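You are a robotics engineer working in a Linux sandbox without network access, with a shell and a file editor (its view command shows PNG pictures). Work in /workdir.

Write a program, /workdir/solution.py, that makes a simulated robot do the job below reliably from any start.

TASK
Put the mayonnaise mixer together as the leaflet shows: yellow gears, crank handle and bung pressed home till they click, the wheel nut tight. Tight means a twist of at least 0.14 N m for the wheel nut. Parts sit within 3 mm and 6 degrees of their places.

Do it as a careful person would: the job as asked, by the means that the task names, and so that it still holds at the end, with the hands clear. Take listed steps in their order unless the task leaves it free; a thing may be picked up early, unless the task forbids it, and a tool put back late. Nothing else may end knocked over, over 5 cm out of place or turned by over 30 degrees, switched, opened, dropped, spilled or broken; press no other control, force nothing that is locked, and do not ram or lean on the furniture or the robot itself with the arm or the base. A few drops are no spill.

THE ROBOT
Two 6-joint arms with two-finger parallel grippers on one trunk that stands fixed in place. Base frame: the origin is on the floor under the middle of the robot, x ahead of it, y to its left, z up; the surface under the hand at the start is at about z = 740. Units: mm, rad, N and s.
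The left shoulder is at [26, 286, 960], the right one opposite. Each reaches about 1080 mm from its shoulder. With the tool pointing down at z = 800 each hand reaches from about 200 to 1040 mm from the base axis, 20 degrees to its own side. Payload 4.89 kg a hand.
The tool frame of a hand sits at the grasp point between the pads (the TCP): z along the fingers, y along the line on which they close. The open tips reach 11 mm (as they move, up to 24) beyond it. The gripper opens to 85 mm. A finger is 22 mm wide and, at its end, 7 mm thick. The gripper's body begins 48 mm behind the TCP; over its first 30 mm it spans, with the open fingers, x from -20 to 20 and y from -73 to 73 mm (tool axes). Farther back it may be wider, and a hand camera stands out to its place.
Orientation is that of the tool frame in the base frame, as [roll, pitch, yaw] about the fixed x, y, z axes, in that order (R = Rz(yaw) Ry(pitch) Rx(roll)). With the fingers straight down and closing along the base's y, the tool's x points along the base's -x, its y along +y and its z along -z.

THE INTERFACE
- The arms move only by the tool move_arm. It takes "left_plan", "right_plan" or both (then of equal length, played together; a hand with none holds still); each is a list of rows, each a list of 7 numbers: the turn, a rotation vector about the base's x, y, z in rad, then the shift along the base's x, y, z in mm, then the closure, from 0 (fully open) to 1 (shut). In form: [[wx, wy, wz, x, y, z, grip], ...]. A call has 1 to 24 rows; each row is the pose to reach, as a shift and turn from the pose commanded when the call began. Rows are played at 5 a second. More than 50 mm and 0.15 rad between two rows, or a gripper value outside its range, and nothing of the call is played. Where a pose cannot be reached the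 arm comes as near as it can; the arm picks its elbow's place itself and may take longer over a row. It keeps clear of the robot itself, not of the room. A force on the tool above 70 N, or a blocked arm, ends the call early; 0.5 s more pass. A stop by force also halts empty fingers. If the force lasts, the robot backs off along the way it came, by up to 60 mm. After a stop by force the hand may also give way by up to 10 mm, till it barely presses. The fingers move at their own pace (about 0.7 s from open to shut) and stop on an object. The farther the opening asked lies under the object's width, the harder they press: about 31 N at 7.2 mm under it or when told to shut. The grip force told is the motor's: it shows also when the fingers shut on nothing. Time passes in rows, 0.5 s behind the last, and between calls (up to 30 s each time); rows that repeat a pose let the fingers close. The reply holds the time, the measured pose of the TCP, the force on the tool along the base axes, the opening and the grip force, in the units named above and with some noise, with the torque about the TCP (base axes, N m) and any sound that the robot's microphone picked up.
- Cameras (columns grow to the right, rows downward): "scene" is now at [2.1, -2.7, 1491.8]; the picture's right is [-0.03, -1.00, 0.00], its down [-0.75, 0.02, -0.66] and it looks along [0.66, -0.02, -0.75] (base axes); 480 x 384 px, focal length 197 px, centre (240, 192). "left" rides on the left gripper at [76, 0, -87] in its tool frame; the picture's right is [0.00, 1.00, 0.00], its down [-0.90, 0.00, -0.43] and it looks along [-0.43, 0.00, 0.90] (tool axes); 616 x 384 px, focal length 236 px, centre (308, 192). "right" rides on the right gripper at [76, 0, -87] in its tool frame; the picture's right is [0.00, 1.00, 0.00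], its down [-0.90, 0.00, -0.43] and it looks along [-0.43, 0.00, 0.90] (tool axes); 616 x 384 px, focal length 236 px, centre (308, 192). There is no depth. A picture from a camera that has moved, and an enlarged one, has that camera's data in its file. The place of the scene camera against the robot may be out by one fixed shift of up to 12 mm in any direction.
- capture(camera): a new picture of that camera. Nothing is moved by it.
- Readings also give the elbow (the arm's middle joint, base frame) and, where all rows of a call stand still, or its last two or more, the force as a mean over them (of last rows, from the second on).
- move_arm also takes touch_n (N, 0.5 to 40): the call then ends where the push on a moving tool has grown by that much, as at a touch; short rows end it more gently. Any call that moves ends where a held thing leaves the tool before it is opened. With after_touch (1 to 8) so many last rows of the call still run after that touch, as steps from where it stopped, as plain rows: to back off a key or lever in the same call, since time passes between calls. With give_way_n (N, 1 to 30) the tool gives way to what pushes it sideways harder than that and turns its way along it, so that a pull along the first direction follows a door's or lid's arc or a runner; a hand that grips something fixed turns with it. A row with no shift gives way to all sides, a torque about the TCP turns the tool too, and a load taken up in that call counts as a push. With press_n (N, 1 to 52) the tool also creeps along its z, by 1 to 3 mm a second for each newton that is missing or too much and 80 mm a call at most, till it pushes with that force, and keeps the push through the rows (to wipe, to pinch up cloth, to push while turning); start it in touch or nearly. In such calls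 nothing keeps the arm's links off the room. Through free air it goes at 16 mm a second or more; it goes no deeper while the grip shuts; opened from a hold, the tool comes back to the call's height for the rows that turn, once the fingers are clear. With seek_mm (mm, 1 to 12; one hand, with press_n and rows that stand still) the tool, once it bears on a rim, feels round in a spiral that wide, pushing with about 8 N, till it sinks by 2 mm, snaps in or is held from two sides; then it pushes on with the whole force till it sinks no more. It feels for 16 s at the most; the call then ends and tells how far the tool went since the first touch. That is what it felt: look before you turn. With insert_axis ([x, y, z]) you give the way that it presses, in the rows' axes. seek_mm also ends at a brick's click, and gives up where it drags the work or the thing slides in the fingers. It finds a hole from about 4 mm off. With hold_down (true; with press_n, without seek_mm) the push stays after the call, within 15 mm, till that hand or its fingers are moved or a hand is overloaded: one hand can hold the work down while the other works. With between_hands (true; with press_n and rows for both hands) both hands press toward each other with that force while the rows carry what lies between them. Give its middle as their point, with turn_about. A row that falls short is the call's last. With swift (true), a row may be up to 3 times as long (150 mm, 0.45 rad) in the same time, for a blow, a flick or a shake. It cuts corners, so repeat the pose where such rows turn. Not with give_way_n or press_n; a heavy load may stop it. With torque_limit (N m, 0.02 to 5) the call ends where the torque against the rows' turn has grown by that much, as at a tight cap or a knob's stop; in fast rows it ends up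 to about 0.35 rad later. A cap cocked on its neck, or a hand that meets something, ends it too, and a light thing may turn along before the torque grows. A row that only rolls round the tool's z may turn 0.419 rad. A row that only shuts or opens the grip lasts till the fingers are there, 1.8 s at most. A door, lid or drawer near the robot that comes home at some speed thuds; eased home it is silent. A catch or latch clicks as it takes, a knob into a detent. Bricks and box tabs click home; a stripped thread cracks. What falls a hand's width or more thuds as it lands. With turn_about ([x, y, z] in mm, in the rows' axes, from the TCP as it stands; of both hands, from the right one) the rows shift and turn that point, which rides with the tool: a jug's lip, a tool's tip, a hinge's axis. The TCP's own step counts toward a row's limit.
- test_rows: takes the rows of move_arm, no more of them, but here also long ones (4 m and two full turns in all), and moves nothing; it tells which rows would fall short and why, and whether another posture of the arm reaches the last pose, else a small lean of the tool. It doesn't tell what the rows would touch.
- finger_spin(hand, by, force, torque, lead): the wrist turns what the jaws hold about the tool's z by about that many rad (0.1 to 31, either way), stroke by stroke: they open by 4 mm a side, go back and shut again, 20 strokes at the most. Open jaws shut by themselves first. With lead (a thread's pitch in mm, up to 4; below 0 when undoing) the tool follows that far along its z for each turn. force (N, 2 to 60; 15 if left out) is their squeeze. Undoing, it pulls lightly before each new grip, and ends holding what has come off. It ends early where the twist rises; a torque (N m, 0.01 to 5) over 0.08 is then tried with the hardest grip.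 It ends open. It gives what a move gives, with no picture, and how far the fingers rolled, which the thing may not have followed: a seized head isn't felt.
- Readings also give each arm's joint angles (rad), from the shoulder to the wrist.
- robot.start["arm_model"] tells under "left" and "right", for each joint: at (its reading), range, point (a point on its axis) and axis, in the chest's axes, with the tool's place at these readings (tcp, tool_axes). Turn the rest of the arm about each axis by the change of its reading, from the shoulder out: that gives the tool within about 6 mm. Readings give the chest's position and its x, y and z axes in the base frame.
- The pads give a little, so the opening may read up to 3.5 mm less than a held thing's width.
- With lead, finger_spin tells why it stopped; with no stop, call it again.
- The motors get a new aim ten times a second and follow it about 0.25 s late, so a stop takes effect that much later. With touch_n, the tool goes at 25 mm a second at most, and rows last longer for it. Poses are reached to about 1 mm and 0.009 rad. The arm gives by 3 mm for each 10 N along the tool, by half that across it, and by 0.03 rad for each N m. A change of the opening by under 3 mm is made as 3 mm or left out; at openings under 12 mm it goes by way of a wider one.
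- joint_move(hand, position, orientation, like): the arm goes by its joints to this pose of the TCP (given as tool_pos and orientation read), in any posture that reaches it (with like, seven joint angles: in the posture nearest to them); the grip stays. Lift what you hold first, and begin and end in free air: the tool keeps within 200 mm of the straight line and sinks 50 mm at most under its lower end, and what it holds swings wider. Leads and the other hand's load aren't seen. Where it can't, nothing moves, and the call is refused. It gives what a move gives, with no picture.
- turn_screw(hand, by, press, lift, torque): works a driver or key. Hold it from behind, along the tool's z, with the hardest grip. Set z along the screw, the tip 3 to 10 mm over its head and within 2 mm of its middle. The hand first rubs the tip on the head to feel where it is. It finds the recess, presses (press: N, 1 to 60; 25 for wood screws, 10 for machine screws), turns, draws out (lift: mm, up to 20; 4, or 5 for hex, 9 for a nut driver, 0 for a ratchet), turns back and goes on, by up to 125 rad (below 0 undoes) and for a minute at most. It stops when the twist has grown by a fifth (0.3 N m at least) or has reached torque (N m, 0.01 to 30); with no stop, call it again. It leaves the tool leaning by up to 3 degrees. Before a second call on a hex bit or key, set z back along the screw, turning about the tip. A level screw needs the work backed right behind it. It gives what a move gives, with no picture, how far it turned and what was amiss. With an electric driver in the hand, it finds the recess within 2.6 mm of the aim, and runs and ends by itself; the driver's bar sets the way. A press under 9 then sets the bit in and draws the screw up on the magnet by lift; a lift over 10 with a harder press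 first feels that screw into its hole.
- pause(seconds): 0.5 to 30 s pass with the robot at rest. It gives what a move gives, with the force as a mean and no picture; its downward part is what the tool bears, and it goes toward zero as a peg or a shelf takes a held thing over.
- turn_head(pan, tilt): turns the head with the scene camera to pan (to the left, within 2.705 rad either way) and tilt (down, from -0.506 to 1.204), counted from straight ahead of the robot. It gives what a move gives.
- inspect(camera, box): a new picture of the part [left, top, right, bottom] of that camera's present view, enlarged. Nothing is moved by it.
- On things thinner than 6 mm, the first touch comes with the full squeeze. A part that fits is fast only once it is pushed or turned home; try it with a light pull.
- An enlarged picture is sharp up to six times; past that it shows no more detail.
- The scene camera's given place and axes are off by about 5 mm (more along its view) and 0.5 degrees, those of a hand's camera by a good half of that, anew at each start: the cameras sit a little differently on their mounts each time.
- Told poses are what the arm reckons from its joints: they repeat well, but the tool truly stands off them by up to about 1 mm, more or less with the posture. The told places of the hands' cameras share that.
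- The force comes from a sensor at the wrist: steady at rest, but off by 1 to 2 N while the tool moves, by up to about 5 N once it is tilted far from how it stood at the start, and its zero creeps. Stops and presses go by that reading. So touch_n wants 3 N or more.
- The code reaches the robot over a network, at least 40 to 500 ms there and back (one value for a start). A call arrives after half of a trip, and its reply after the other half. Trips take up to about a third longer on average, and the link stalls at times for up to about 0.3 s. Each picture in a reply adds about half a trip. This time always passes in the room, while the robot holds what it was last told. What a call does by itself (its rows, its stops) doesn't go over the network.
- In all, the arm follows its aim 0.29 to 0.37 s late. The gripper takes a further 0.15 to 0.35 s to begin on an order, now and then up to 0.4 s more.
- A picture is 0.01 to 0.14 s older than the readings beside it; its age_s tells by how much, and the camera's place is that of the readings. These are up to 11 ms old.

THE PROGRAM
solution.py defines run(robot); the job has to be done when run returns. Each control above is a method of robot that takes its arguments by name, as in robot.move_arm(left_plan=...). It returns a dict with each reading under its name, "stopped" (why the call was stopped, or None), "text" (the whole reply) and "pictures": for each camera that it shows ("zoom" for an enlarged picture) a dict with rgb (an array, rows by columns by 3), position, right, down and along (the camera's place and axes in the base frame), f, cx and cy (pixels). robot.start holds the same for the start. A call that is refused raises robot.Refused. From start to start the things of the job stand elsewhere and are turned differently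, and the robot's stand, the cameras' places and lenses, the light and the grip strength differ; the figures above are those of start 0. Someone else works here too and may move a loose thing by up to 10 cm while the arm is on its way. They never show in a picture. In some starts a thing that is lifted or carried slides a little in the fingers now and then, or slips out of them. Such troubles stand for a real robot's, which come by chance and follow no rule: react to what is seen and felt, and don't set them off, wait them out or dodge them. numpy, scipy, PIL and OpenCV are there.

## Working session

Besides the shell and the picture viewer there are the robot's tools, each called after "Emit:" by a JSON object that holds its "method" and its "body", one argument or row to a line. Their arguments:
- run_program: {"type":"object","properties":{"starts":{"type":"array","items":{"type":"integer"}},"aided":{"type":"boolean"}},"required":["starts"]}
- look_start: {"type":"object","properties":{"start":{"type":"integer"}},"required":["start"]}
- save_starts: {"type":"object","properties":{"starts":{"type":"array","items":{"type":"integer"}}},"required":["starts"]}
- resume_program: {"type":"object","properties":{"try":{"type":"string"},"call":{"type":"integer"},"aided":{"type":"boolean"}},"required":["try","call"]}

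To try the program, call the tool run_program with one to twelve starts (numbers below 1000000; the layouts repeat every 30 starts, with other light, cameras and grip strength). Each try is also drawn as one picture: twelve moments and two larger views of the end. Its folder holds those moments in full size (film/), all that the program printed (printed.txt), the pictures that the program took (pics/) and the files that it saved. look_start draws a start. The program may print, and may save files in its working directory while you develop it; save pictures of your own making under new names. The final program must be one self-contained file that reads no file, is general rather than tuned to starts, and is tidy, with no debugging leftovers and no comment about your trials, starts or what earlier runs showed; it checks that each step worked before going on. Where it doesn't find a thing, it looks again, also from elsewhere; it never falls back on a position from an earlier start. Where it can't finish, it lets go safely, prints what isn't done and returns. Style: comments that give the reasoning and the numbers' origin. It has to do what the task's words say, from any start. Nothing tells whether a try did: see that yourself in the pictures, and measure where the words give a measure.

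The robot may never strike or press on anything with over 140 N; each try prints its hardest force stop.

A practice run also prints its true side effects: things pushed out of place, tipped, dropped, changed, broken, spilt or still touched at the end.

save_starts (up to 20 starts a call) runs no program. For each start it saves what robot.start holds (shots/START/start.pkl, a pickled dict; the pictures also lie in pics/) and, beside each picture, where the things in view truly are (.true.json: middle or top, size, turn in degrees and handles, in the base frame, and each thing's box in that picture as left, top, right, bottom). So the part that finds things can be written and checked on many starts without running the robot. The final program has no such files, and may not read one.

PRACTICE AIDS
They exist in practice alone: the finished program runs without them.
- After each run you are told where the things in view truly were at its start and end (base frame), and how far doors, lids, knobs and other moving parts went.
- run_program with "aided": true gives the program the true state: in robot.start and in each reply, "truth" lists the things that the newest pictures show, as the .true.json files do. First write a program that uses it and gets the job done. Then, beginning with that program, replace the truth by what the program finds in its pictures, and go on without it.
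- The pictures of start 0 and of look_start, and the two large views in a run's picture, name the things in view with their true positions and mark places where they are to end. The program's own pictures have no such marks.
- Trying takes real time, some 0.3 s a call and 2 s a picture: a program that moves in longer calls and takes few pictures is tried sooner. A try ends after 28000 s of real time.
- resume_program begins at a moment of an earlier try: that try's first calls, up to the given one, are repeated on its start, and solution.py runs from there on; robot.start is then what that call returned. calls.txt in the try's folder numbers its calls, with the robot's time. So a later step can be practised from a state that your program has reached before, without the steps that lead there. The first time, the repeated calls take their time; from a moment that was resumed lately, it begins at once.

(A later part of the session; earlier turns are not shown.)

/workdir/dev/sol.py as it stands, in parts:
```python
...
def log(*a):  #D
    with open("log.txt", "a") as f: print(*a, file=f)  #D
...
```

```bash
cd /workdir && cat > dev/dl.sh <<'E'
for r in runs/$1_*; do echo == $r; awk '/INJECT|SLIPPED/{p=1} p{print} /result/{p=0}' $r/log.txt | grep -E 'INJECT|measure|foot|BUMP|calib|! |pre |gripped|MISS|result|touch|WIDTH|NOT|SLID' | grep -v snap | cut -c1-${2:-150}; done
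E
bash dev/dl.sh 022
```

```text
== runs/022_start126
  INJECT drop first beater [532.31 289.69 863.24]
    ! left  ['heard: thud'] [586.4 306.5 935.1] 85.2 t 106.4
  measure beater [(0.7, 90), (0.56, 92), (0.22, 96), (0.09, 93), (0.0, 90), (0.0, 90), (0.0, 90), (0.0, 90), (0.43, 85), (0.56, 91)] [616.54 330.2  75
  foot 8.0 [579.8 312.9 777.4] 0.44
calib right [-1.44 -4.4  -4.28] [0.39 1.92 1.31] [0.26 1.41] 0.22
  measure beater [(0.48, 1)] [ 399.64  -83.83 1238.96] [ 400.49  -82.4  1241.91]
  pre 0.55 [ 0.58 -0.62] -60.7 heading -0.2 off [-0.86 -0.12 -0.14]
  gripped 0.42 8.0 [-0.85 -1.79 91.85] 25.4
  touch beater -2.3 [-0.4, -0.5, 3.2]
  result beater 0.56 [-0.14 -0.16  0.7 ] tilt 0.4 yaw 1.3 t 297.3
  INJECT drop wheel nut [ 694.26 -332.68  912.03]
    ! right  ['heard: thud'] [ 667.5 -332.9  923.3] 85.2 t 667.5
  measure wheel nut [(0.59, 179), (0.52, 4), (0.27, 99), (0.19, 89), (0.52, 4)] [ 648.59 -332.17  750.67] [ 648.34 -332.13  751.5 ]
  foot 23.2 [ 648.9 -332.1  776.3] -1.01
    ! right  ['heard: thud'] [ 621.7 -295.5  845.4] 33.2 t 776.3
== runs/022_start127
  INJECT drop first gear [ 559.62 -318.5   914.38]
    ! right  ['heard: thud'] [ 529.4 -318.7  927.6] 85.1 t 290.7
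  pre 0.66 [0.38 0.06] 32.6 heading -0.04 off [-0.04 -0.07 -0.74]
  gripped 0.69 20.0 [ 0.13  0.24 32.69] 36.7
  grip 0.46 0.64 [ 0.1   0.    0.    0.09 -0.01 -0.36] [ 0.1   0.1   0.05 -0.01  0.01  7.31] SLID
  touch yellow gear 0.9 [0.7, 0.0, 0.7]
  result yellow gear 0.68 [ 0.57 -0.12  0.63] tilt 1.0 yaw -0.2 t 343.6
  pre 0.73 [0.34 0.98] 0.1 heading 0.0 off [-0.74  1.13 -0.02]
  gripped 0.65 23.2 [ 0.28  0.37 28.89] 36.4
  touch wheel nut -0.0 [0.1, 0.4, -0.2]
    ! right the twist at the wrist rose to the torque asked for [] [513.   82.6 893.9] 34.7 t 671.0
  result wheel nut 0.68 [ 0.48 -0.05 -0.98] tilt 1.1 yaw 0.0 t 675.9
  INJECT drop crank handle [ 570.69 -339.9   855.22]
  measure crank handle [(0.77, 89), (0.31, 15), (0.28, 166), (0.41, 90)] [ 556.22 -356.52  752.78] [ 556.32 -356.38  752.46]
  foot 15.7 [ 541.  -355.7  772. ] -0.09
  measure crank handle [(0.7, 3)] [ 401.81   82.32 1209.73] [ 401.05   82.67 1210.72]
  pre 0.71 [ 0.25 -0.3 ] 150.5 heading -0.78 off [-0.43 -0.01 -0.78]
  gripped 0.62 17.3 [-0.19 -0.58 38.94] 37.2
  touch crank handle -0.2 [0.0, 0.0, 1.6]
  result crank handle 0.74 [0.05 0.08 0.5 ] tilt 0.3 yaw -0.0 t 873.0
  INJECT drop dripper [ 736.66 -240.61  857.  ]
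    ! right  ['heard: thud'] [ 698.2 -246.4  910.1] 84.8 t 949.9
  measure dripper [(0.81, 69), (0.3, 176), (0.12, 120)] [ 694.55 -274.34  759.25] [ 693.98 -273.07  759.66]
  BUMPED 70.98970001506609
  measure dripper [(0.8, 69), (0.18, 78), (0.28, 171), (0.14, 118)] [ 694.58 -274.21  759.74] [ 692.07 -270.5   759.66]
  BUMPED 70.67968287622978
  measure dripper [(0.81, 69), (0.29, 170), (0.14, 122)] [ 694.6  -274.22  759.49] [ 691.5  -269.81  759.66]
  BUMPED 71.15530798661246
  measure dripper [(0.81, 69), (0.17, 76), (0.27, 179), (0.14, 125)] [ 694.5  -274.18  759.51] [ 691.63 -269.82  759.66]
  BUMPED 71.0164790296576
== runs/022_start128
  INJECT drop first beater [516.67 410.49 877.96]
    ! left  ['heard: thud'] [559.8 466.7 936.1] 85.3 t 102.4
  measure beater [(0.72, 90), (0.58, 90), (0.0, 90), (0.0, 90), (0.53, 90)] [595.07 425.67 758.21] [595.48 426.78 756.83]
  BUMPED 27.218893483872307
  measure beater [(0.7, 90), (0.57, 89), (0.31, 91), (0.0, 90), (0.0, 90), (0.4, 60), (0.56, 89)] [595.17 425.61 757.34] [596.92 426.24 756.83]
  BUMPED 28.178587561371387
  measure beater [(0.71, 90), (0.58, 90), (0.29, 83), (0.0, 90), (0.43, 88), (0.57, 90)] [595.   425.94 757.84] [596.9  425.81 756.83]
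  BUMPED 28.071797018558755
  measure beater [(0.72, 91), (0.57, 91), (0.0, 90), (0.38, 87), (0.28, 96), (0.0, 90), (0.39, 85), (0.58, 91)] [595.1  425.67 757.77] [596.79 426.2  
  BUMPED 27.624439890326926
== runs/022_start131
  INJECT drop second beater [632.74 346.13 850.16]
    ! left  ['heard: thud'] [614.  370.8 937.1] 85.3 t 163.5
  measure beater [(0.43, 89), (0.4, 91), (0.32, 77), (0.41, 86), (0.32, 101), (0.4, 78), (0.15, 120), (0.4, 91)] [568.9  314.57 758.18] [570.62 313.04
  foot 8.0 [598.9 342.  776.7] 0.73
calib right [-0.03 -5.14 -0.43] [-0.87 -1.13 -0.17] [ 1.04 -1.71] 0.23
  measure beater [(0.59, 0)] [ 402.2   -82.93 1228.53] [ 402.51  -80.55 1237.24]
  pre 0.57 [1.9  0.96] -152.0 heading 0.58 off [-2.09  0.59 -0.13]
  gripped 0.61 8.0 [ 1.44 -0.23 95.17] 31.3
  touch beater -4.2 [1.7, 1.3, 0.3]
  MISS
  grip 0.61 0.69 [-0.22 -0.21  0.    0.14 -0.14  0.26] [ 0.39 -0.21 -5.47  0.14 -2.86  0.61] SLID
  touch beater -1.5 [-0.7, 0.0, 0.6]
  result beater 0.67 [-0.21 -0.04  0.58] tilt 0.6 yaw -0.1 t 408.0
  INJECT drop crank wheel [ 690.05 -319.61  913.07]
    ! right  ['heard: thud'] [ 659.9 -319.   926.7] 85.3 t 726.5
  measure crank wheel [(0.73, 10), (0.64, 170), (0.66, 170)] [ 673.48 -297.14  760.09] [ 674.89 -296.19  755.  ]
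  pre 0.66 [0.23 0.28] -97.5 heading 1.09 off [-0.24 -0.33  0.01]
  gripped 0.68 21.6 [-0.26 -0.26 33.31] 30.8
  touch crank wheel 0.4 [0.6, 0.2, 0.8]
  result crank wheel 0.65 [-0.16 -0.07  0.18] tilt 0.5 yaw -0.2 t 831.9
  INJECT drop bung [ 799.23 -416.03  853.41]
    ! right  ['heard: thud'] [ 800.2 -441.   882.4] 85.3 t 1144.0
  measure bung [(0.74, 91), (0.35, 88), (0.42, 94), (0.28, 105)] [ 735.88 -341.19  752.5 ] [ 735.41 -340.89  753.  ]
  foot 11.2 [ 746.  -353.2  772.8] -0.84
  measure bung [(0.8, 1)] [ 400.8    81.66 1219.73] [ 402.24   82.36 1219.75]
  pre 0.78 [0.47 0.41] 149.9 heading -0.78 off [0.13 0.59 0.82]
  gripped 0.61 17.2 [-0.67  0.01 38.17] 30.9
  touch bung 4.2 [-0.8, 1.2, -0.5]
  result bung 0.89 [-0.04 -0.18 -0.26] tilt 0.2 yaw -0.0 t 1297.2
== runs/022_start132
  INJECT drop second beater [566.28 206.57 868.66]
    ! left  ['heard: thud'] [587.4 266.1 935.7] 85.2 t 141.9
  measure beater [(0.54, 89), (0.45, 93), (0.29, 63), (0.24, 63), (0.31, 101), (0.3, 94), (0.45, 93)] [572.65 183.91 759.03] [572.72 183.85 756.83]
  foot 7.9 [581.1 223.3 777.4] 1.35
calib right [ 1.42 -2.45 -0.35] [-3.47  2.54  0.87] [0.05 2.09] 0.26
  measure beater [(0.17, 7)] [ 395.81  -85.62 1240.96] [ 401.52  -82.15 1235.34]
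  measure beater [(0.21, 10)] [ 397.71  -89.49 1233.16] [ 401.52  -82.15 1235.34]
  measure beater [(0.19, 8)] [ 396.08  -86.85 1242.21] [ 401.52  -82.15 1235.34]
== runs/022_start133
  INJECT drop second beater [584.12 292.56 875.74]
    ! left  ['heard: thud'] [632.3 342.5 936.3] 85.2 t 150.0
  measure beater [(0.67, 91), (0.58, 93), (0.34, 88), (0.33, 90), (0.22, 90), (0.27, 87), (0.19, 92), (0.58, 93)] [577.52 292.69 757.38] [577.76 292.6
  foot 8.1 [601.3 325.7 778.1] 0.96
calib right [1.51 4.6  1.85] [-2.29  0.35 -0.16] [0.7  0.65] 0.3
  measure beater [(0.53, 2)] [ 402.19  -82.74 1251.3 ] [ 402.36  -82.27 1248.67]
  pre 0.59 [-0.4  -0.59] -58.3 heading 0.54 off [ 0.87 -0.54  0.52]
  gripped 0.59 8.1 [-0.92 -0.3  91.51] 26.0
  grip 0.42 0.6 [ 0.23 -0.29  0.01  0.05  0.03  0.76] [-0.63 -0.41  3.31  0.    0.54  5.31] SLID
  touch beater -1.2 [0.1, -0.6, 1.5]
  result beater 0.7 [ 0.03  0.09 -0.21] tilt 0.2 yaw 0.3 t 340.9
  INJECT drop crank wheel [ 704.96 -315.38  913.67]
    ! right  ['heard: thud'] [ 674.5 -314.9  926.8] 85.2 t 575.1
  measure crank wheel [(0.69, 177), (0.24, 12), (0.24, 9)] [ 760.03 -350.02  752.99] [ 759.75 -349.48  755.  ]
  foot 64.5 [ 760.1 -349.9  772.4] -0.11
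  measure crank wheel [(0.55, 5)] [ 398.52    1.91 1187.75] [ 399.17   -0.12 1180.97]
  pre 0.62 [ 0.56 -0.22] -113.1 heading -1.62 off [0.23 0.35 0.08]
  gripped 0.64 21.7 [ 0.13 -0.07 33.27] 25.4
  grip 0.09 0.56 [ 0.03 -0.02 -0.    0.    0.01  0.1 ] [ 0.73  0.34  6.55  0.1   1.5  -4.71] SLID
  touch crank wheel -0.6 [-0.6, 0.1, 1.5]
  result crank wheel 0.58 [-0.12  0.12  0.43] tilt 0.1 yaw 0.1 t 737.8
  INJECT drop bung [ 789.39 -446.01  858.19]
    ! right  ['heard: thud'] [ 783.2 -417.4  883.2] 85.2 t 1023.0
  measure bung [(0.75, 90), (0.36, 104), (0.33, 110), (0.31, 168), (0.34, 109)] [ 710.04 -302.94  752.49] [ 709.61 -302.92  753.  ]
  foot 11.2 [ 724.8 -299.6  772.4] 0.23
  measure bung [(0.81, 2)] [ 400.8    83.3  1217.42] [ 401.22   83.69 1218.01]
  pre 0.68 [0.77 0.07] 150.1 heading -0.78 off [-0.02  0.5   0.21]
  gripped 0.58 17.1 [-0.2  0.3 39. ] 25.9
  touch bung 7.1 [-0.5, 0.8, 1.0]
  result bung 0.84 [0.59 0.22 0.33] tilt 1.0 yaw 0.0 t 1150.7
```

```bash
cd /workdir; ls; wc -l src/*
```

```text
dev
keep
pics
runs
shots
solution.py
src
start0
tmp
   78 src/a_head.py
  128 src/b_solids.py
  161 src/c_parts.py
  342 src/d_vision.py
  171 src/e_hand.py
  698 src/f_job.py
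   12 src/g_debug.py
 1590 total
```

```bash
cd /workdir; cat src/a_head.py src/b_solids.py src/c_parts.py
```

```text
"""Puts the mayonnaise mixer together in the order of its leaflet.

The left hand sets the two beaters and the lid, the right hand all the rest. Every part
is found by laying a solid model of it on the edges in the hand cameras' pictures. The
fits have about 1 mm of play, so each hand first calibrates its camera, looks once more
just before it grips, and measures how the part sits in its fingers before it sets it in.
A part is let go only when the depth reached shows that it is home.

Units: mm, rad, N. A pose is a 4 x 4 matrix; a part's origin is the middle of its foot.
"""
import itertools
from dataclasses import dataclass, field, replace

import cv2
import numpy as np
from scipy.optimize import least_squares
from scipy.spatial.transform import Rotation

UP = np.array([0.0, 0.0, 1.0])


# ------------------------------------------------------------------ poses

def pose_of(position=(0, 0, 0), yaw=0.0, axes=None):
    pose = np.eye(4)
    pose[:3, :3] = turn([0, 0, yaw]) if axes is None else axes
    pose[:3, 3] = position
    return pose


def turn(vector):
    return Rotation.from_rotvec(vector).as_matrix()


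def turn_between(start, end):
    return Rotation.from_matrix(end[:3, :3] @ start[:3, :3].T).as_rotvec()


def apply(pose, points):
    return np.asarray(points, float) @ pose[:3, :3].T + pose[:3, 3]


def inverse(pose):
    return np.linalg.inv(pose)


def shifted(pose, shift):
    return pose_of(pose[:3, 3] + shift, axes=pose[:3, :3])


def moves_in(frame, steps):
    """Steps (three shifts, three turns) along and about the frame's axes, as moves in the base frame."""
    steps = np.asarray(steps, float)
    moves = np.tile(np.eye(4), steps.shape[:-1] + (1, 1))
    moves[..., :3, :3], moves[..., :3, 3] = turn(steps[..., 3:]), steps[..., :3]
    return frame @ moves @ inverse(frame)


def yaw_of(pose):
    return float(np.arctan2(pose[1, 0], pose[0, 0]))


def tilt_of(pose):
    return float(np.arccos(np.clip(pose[2, 2], -1, 1)))


def wrap(angle, period=2 * np.pi):
    return (angle + period / 2) % period - period / 2


def unit(vectors):
    return vectors / np.maximum(np.linalg.norm(vectors, axis=-1, keepdims=True), 1e-9)


def apart(a, b):
    """Level distance between two poses."""
    return float(np.linalg.norm(a[:2, 3] - b[:2, 3]))


# ------------------------------------------------------------------ solids
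# A solid tells which points lie inside it (for what hides what) and gives its edges as
# an eye sees them: rows of point and direction, one for every `gap` mm.

SKIN = 0.3  # solids count as this much smaller, so that they don't hide their own edges


def line(start, end, gap):
    start, end = np.asarray(start, float), np.asarray(end, float)
    count = max(1, round(np.linalg.norm(end - start) / gap))
    share = (np.arange(count)[:, None] + 0.5) / count
    return np.hstack([start + share * (end - start), np.tile(unit(end - start), (count, 1))])


def ring(x, y, radius, z, gap):
    angle = np.linspace(0, 2 * np.pi, max(12, round(2 * np.pi * radius / gap)), endpoint=False)
    cos, sin = np.cos(angle), np.sin(angle)
    return np.column_stack([x + radius * cos, y + radius * sin, 0 * cos + z, -sin, cos, 0 * cos])


class Lathe:
    """A turned solid. Outline and bore are (radius, height) corners from foot to top; socket is a hole's in its foot."""

    def __init__(self, outline, at=(0, 0), bore=(), socket=0.0):
        self.outline, self.at, self.bore = np.array(outline, float), at, np.array(bore, float)
        self.rings, self.socket = [*outline, *bore[-1:]], socket

    def inside(self, points):
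        radius, z = np.hypot(points[..., 0] - self.at[0], points[..., 1] - self.at[1]), points[..., 2]
        radii, heights = self.outline.T
        solid = (z > heights[0] + SKIN) & (z < heights[-1] - SKIN) & (radius < np.interp(z, heights, radii) - SKIN)
        if len(self.bore):
            solid &= radius > np.interp(z, self.bore[:, 1], self.bore[:, 0]) + SKIN
        return solid

    def edges(self, eye, gap):
        found = [ring(*self.at, radius, z, gap) for radius, z in self.rings]
        if self.socket and eye[2] < 0:
            found.append(ring(*self.at, self.socket, 0, gap))
        offset = eye[:2] - self.at
        for (r0, z0), (r1, z1) in zip(self.outline, self.outline[1:]):
            if z1 - z0 < 3:
                continue
            # A cone's flanks lie where the line of sight touches it.
            reach = (r0 + (r1 - r0) / (z1 - z0) * (eye[2] - z0)) / max(np.hypot(*offset), 1e-6)
            for side in (-1, 1) if abs(reach) < 0.95 else ():
                angle = np.arctan2(offset[1], offset[0]) + side * np.arccos(reach)
                way = np.array([np.cos(angle), np.sin(angle)])
                found.append(line([*(self.at + r0 * way), z0], [*(self.at + r1 * way), z1], gap))
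        return found


class Block:
    """A box. Its edges are those of its top: the sides, up to the rounded corners, and the holes."""

    def __init__(self, low, high, corner=1.0, holes=()):
        self.low, self.high = np.array(low, float), np.array(high, float)
        self.corner, self.holes = corner, holes

    def inside(self, points):
        return np.all((points > self.low + SKIN) & (points < self.high - SKIN), axis=-1)

    def distance(self, points):
        return np.linalg.norm(points - np.clip(points, self.low, self.high), axis=-1)

    def edges(self, eye, gap):
        (x0, y0, _), (x1, y1, z), cut = self.low, self.high, self.corner
        return ([line([x0 + cut, y, z], [x1 - cut, y, z], 2 * gap) for y in (y0, y1)]
                + [line([x, y0 + cut, z], [x, y1 - cut, z], 2 * gap) for x in (x0, x1)]
                + [ring(x, y, radius, z, gap) for x, y, radius in self.holes])


class Glass(Block):
    """A box that hides nothing."""

    def inside(self, points):
        return np.zeros(points.shape[:-1], bool)


class Teeth:
    """Gear teeth, one of them along x; flank gives (radius, half width) from root to tip."""

    def __init__(self, count, flank, top):
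        self.pitch, self.flank, self.top = 2 * np.pi / count, np.array(flank, float), top
        outline = [(r, -w) for r, w in flank] + [(r, w) for r, w in flank[::-1]]
        tooth = np.vstack([line([*a, top], [*b, top], 1.6) for a, b in zip(outline, outline[1:])])
        turns = [turn([0, 0, k * self.pitch]).T for k in range(count)]
        self.samples = np.vstack([np.hstack([tooth[:, :3] @ t, tooth[:, 3:] @ t]) for t in turns])

    def inside(self, points):
        radius, z = np.hypot(points[..., 0], points[..., 1]), points[..., 2]
        across = radius * np.abs(wrap(np.arctan2(points[..., 1], points[..., 0]), self.pitch))
        return (z > 0) & (z < self.top - SKIN) & (across < np.interp(radius, *self.flank.T, right=0) - SKIN)

    def edges(self, eye, gap):
        return [self.samples if eye[2] > 0 else self.samples * [1, 1, 0, 1, 1, 1]]


class Wires:
    """Four wire hoops round a shaft; path gives a hoop's middle line as (radius, height)."""

    def __init__(self, path, radius):
        self.radius = radius
        self.hoops = [np.array([[r * c, r * s, z] for r, z in path]) for c, s in ((1, 0), (0, 1), (-1, 0), (0, -1))]

    def inside(self, points):
        return np.zeros(points.shape[:-1], bool)

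    def edges(self, eye, gap):
        found = []
        for hoop in self.hoops:
            for start, end in zip(hoop, hoop[1:]):
                along = unit(end - start)
                across = self.radius * unit(np.cross(along, eye - start))
                found += [line(start + 2 * along + side, end - 2 * along + side, gap) for side in (across, -across)]
        return found


def hidden(points, eye, bodies):
    """Which of the points one of the bodies, each given as (solids, pose), hides from the eye."""
    steps = np.cumsum(np.linspace(0.5, 2.5, 90))  # to 135 mm; finest where a thing hides its own edges
    ways, blocked = unit(eye - points), np.zeros(len(points), bool)
    for solids, pose in (body for body in bodies if body[0]):
        starts, local_ways = apply(inverse(pose), points[~blocked]), ways[~blocked] @ pose[:3, :3]
        rays = (starts[:, None] + local_ways[:, None] * steps[:, None]).astype(np.float32)
        blocked[~blocked] = np.any([solid.inside(rays).any(axis=1) for solid in solids], axis=0)
    return blocked


# ------------------------------------------------------------------ the kit
# The sizes are measured in close-up pictures, to about 0.2 mm; the places are the leaflet's.

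TABLE = 740.0
TRAY = TABLE + 4
SOCKETS = (-34.0, 8.0)  # along the jar; the lid has its shaft holes over them
POST, PIN = 59.0, 22.6  # the wheel's post on the lid, the handle's pin on the wheel
BUNG_HOLE, DRIPPER_HOLE = (-55.0, -28.0), (-55.0, 28.0)
GEAR_PITCH, WHEEL_PITCH = 2 * np.pi / 14, 2 * np.pi / 20


@dataclass(eq=False)
class Kind:
    """One sort of part."""
    name: str
    solids: list
    paint: dict             # colour: points at the part that show it
    least: float            # its edges agree at least this well where it is there, and half as well where not
    sure: float             # a find from afar with this merit is no look-alike
    size: tuple             # its radius and height
    grip: tuple = ()        # where the fingertips go
    width: float = 0.0      # between the pads there
    skew: float = np.pi     # how far the pads may stand askew of the part's x axis
    period: float = 0.0     # the turn that brings it back onto itself; 0 if it is round
    likeness: float = 0.0   # the turn after which it looks nearly the same
    holder: tuple = ()      # what it stands in, in the tray
    floor: float = TRAY     # the height of its foot there
    entry: float = 0.0      # how far above its seat it first meets its mate
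    snug: float = 0.0       # how far above its seat its click fit may begin to bind; 0 if it has none
    large: bool = False     # whether it shows well enough without enlarging
    rest: np.ndarray = field(default_factory=pose_of)  # its pose on the floor, where that isn't upright


def spots(xs, ys, zs):
    return np.array(list(itertools.product(xs, ys, zs)), float)


def round_about(radius, z, count=12):
    return np.array([(radius * np.cos(a), radius * np.sin(a), z) for a in np.arange(count) * 2 * np.pi / count])


JAR = Kind(
    "jar",
    [Glass((-80, -55, 0), (80, 55, 7), corner=6), Glass((-72, -47.3, 0), (72, 47.3, 93), corner=10)]
    + [Lathe([(8.9, 16), (8.9, 36)], at=(x, 0), bore=[(4.5, 33), (6.6, 36)]) for x in SOCKETS],
    {"cool": spots((-55, -13, 30, 55), (-25, 25), [12]), "dark": spots(SOCKETS, (-5, 5), [30])},
    least=0.45, sure=0.85, size=(85, 93), period=2 * np.pi, likeness=np.pi, floor=TABLE, large=True)
BEATER = Kind(
    "beater",
    [Lathe([(2.5, 0), (3.9, 2), (3.9, 85.7), (2.9, 86.5), (2.9, 101), (1.9, 103)]),
     Wires([(4, 24.5), (16.8, 29.2), (16.8, 53.7), (4, 64)], 0.95)],
    {"busy": np.vstack([round_about(16.8, z, 4) for z in (30, 42, 53)] + [[(0, 0, 101)]]), "bare": round_about(40, 20)},
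    least=0.3, sure=0.53, size=(19, 103), grip=(0, 0, 68), width=8, period=np.pi / 2, likeness=np.pi / 2,
    holder=[Lathe([(8.5, 0), (8.5, 17.5)])], entry=20)
LID = Kind(
    "lid",
    [Block((-76, -51, 8), (76, 51, 14),
           holes=[(x, 0, 4.5) for x in SOCKETS] + [(*BUNG_HOLE, 6.1), (*DRIPPER_HOLE, 5.2)]),
     Block((-22, -49.3, 14), (18, -40.3, 34), corner=2),
     Lathe([(9, 14), (9, 16), (4.8, 16), (4.8, 35.3), (3, 37.5), (3, 45.7), (2.2, 47)], at=(POST, 0))],
    {"pale": spots((-68, -15, 30, 68), (-42, -15, 15, 42), [14])},
    least=0.55, sure=0.85, size=(80, 47), grip=(-2, -44.8, 16.5), width=8, skew=0, period=2 * np.pi, likeness=np.pi,
    entry=25, large=True)
GEAR = Kind(
    "yellow gear",
    [Lathe([(17.3, 0), (17.3, 7.8), (10, 7.8), (10, 20.4), (9, 22)], socket=3.3),
     Teeth(14, [(17.4, 1.9), (21, 1.7), (23, 0.7)], 7.8)],
    {"yellow": spots((-10, 0, 10), (-10, 0, 10), [8])},
    least=0.4, sure=0.65, size=(23, 22), grip=(0, 0, 10), width=20, period=GEAR_PITCH, likeness=GEAR_PITCH,
    entry=16, snug=3)
WHEEL = Kind(
    "crank wheel",
    [Lathe([(26.3, 0), (26.3, 7.8), (10.9, 7.8), (10.9, 20)], bore=[(5.4, 0), (5.4, 20)], socket=5.4),
     Teeth(20, [(26.4, 1.85), (30, 1.65), (32, 0.7)], 7.8),
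     Lathe([(4.3, 8), (4.3, 11.4), (2.75, 11.4), (2.75, 21), (2, 22)], at=(PIN, 0))],
    {"red": spots((-15, 0, 15), (-15, 15), [8])},
    least=0.4, sure=0.6, size=(32, 22), grip=(0, 0, 10), width=22, skew=0.4, period=2 * np.pi, likeness=WHEEL_PITCH,
    entry=31)
NUT = Kind(
    "wheel nut",
    [Lathe([(11.6, 0), (11.6, 13.6), (10.7, 15)], socket=3.4)],
    {"busy": round_about(11.3, 13), "bare": np.vstack([round_about(23, 7), round_about(4, 15, 4)])},
    least=0.31, sure=0.52, size=(12, 15), grip=(0, 0, 6), width=23, entry=2.5)
HANDLE = Kind(
    "crank handle",
    [Lathe([(7.9, 0), (7.8, 12.3), (8.75, 27.8), (6, 33)])],
    {"dark": spots((-3, 3), (-3, 3), (6, 18, 30))},
    least=0.55, sure=0.88, size=(9, 33), grip=(0, 0, 16), width=17.5, entry=10, snug=3)
BUNG = Kind(
    "bung",
    [Lathe([(3.5, 0), (5.9, 2.2), (5.9, 10.2), (9, 10.2), (9, 26.5), (8, 28)])],
    {"blue": spots((-4, 4), (-4, 4), (20, 27))},
    least=0.5, sure=0.75, size=(11, 28), grip=(0, 0, 15), width=18,
    holder=[Lathe([(11, 0), (11, 10)])], entry=10, snug=11)
DRIPPER = Kind(
    "dripper",
    [Lathe([(3, 0), (4.8, 1.4), (4.8, 12), (9, 12), (9, 28), (22, 44.4), (22, 62)],
           bore=[(3, 28), (19, 44), (19, 62)])],
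    {"green": spots((-12, 0, 12), (-12, 0, 12), [56])},
    least=0.55, sure=0.75, size=(22, 62), grip=(0, 0, 45), width=44, holder=[Lathe([(10, 0), (10, 12)])], entry=12)
NEEDLE = Kind(
    "needle",
    [Lathe([(1, 0), (2.1, 1.8), (2.1, 19.8), (5.1, 19.8), (5.1, 22.8), (2.1, 22.8), (2.1, 61.3), (7, 61.3),
            (7, 74.4), (6, 76)])],
    {"dark": spots((-2, 2), (-2, 2), [3]), "grey": spots((-3, 3), (-3, 3), [72])},
    least=0.45, sure=0.81, size=(7, 76), grip=(0, 0, 60), width=14,
    holder=[Lathe([(7.1, -2), (7.1, 19.6)])], floor=TRAY + 2, entry=20)
GEAR_TRAY = Kind(  # it counts only for its rim, which the fingers keep clear of
    "tray",
    [Glass((-118, -163, 0), (118, 163, 26), corner=20)],
    {"grey": spots((-105, 105), (-50, 0, 50), [4])},
    least=0.4, sure=0.6, size=(0, 26), period=np.pi, likeness=np.pi, floor=TABLE, large=True)


@dataclass
class Fall:
    """What counts for a sort of part once it has fallen."""
    tilts: tuple  # the degrees from upright at which it comes to rest
    reach: float  # how far from its foot one hand may hold it, clear of the other's usual grip
    width: float  # between the pads there


FALLS = {"beater": Fall((90,), 22, 8), "yellow gear": Fall((0, 135, 180), 9, 45), "crank wheel": Fall((0, 180), 9, 63),
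         "wheel nut": Fall((0, 90, 180), 5, 23), "crank handle": Fall((0, 88, 180), 13, 16),
         "bung": Fall((90, 180), 9.5, 12), "dripper": Fall((69, 180), 27, 18), "needle": Fall((88,), 50, 4)}


def lying(kind, tilt):
    """The kind as it lies on the floor, tilted by so many degrees."""
    (radius, height), paint = kind.size, kind.paint
    rest = pose_of(axes=turn([0, np.radians(tilt), 0])) @ pose_of([0, 0, -height / 2], np.pi / 4)
    outline = edges_from(np.array([0, 900, 0]), [(kind.solids, rest)], 0.5)[0]
    middle_height = -outline[:, 2].min()
    if tilt % 180:
        kind = replace(kind, size=(max(radius, height / 2), height), period=2 * np.pi, likeness=2 * np.pi)
    if len(paint) > 1:  # bright metal has no colour of its own, but it shows as edges on a calm floor
        paint = {"busy": apply(inverse(rest), outline[::len(outline) // 16]),
                 "calm": apply(inverse(rest), round_about(kind.size[0] + 14, 0))}
    # It may lean on something, and then agrees less well with this pose.
    return replace(kind, paint=paint, least=0.75 * kind.least, floor=TRAY, rest=shifted(rest, middle_height * UP))


def fingertip(opening):
    """How far the tips reach beyond the TCP: they swing on an arc, from 24 mm when shut to 11 when open."""
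    return 24 - 76 + np.sqrt(76 ** 2 - (opening / 2) ** 2)


def gripper(opening):
    """The gripper in the tool frame: on either side a finger, its link and half of the body."""
    tip, half = fingertip(opening), opening / 2 - 0.7  # the pads sink into what they hold
    solids = []
    for x, near, far, top, end in ((11.3, 0, 8.2, tip - 38, tip), (9, 7, 16.7, tip - 38, tip - 3),
                                   (20, 0, 75, -120, tip - 36)):
        solids += [Block((-x, half + near, top), (x, half + far, end)),
                   Block((-x, -half - far, top), (x, -half - near, end))]
    return solids


WRIST = Block((-45, -45, -200), (105, 45, -62))  # room for the wrist and the camera, in the tool frame
```

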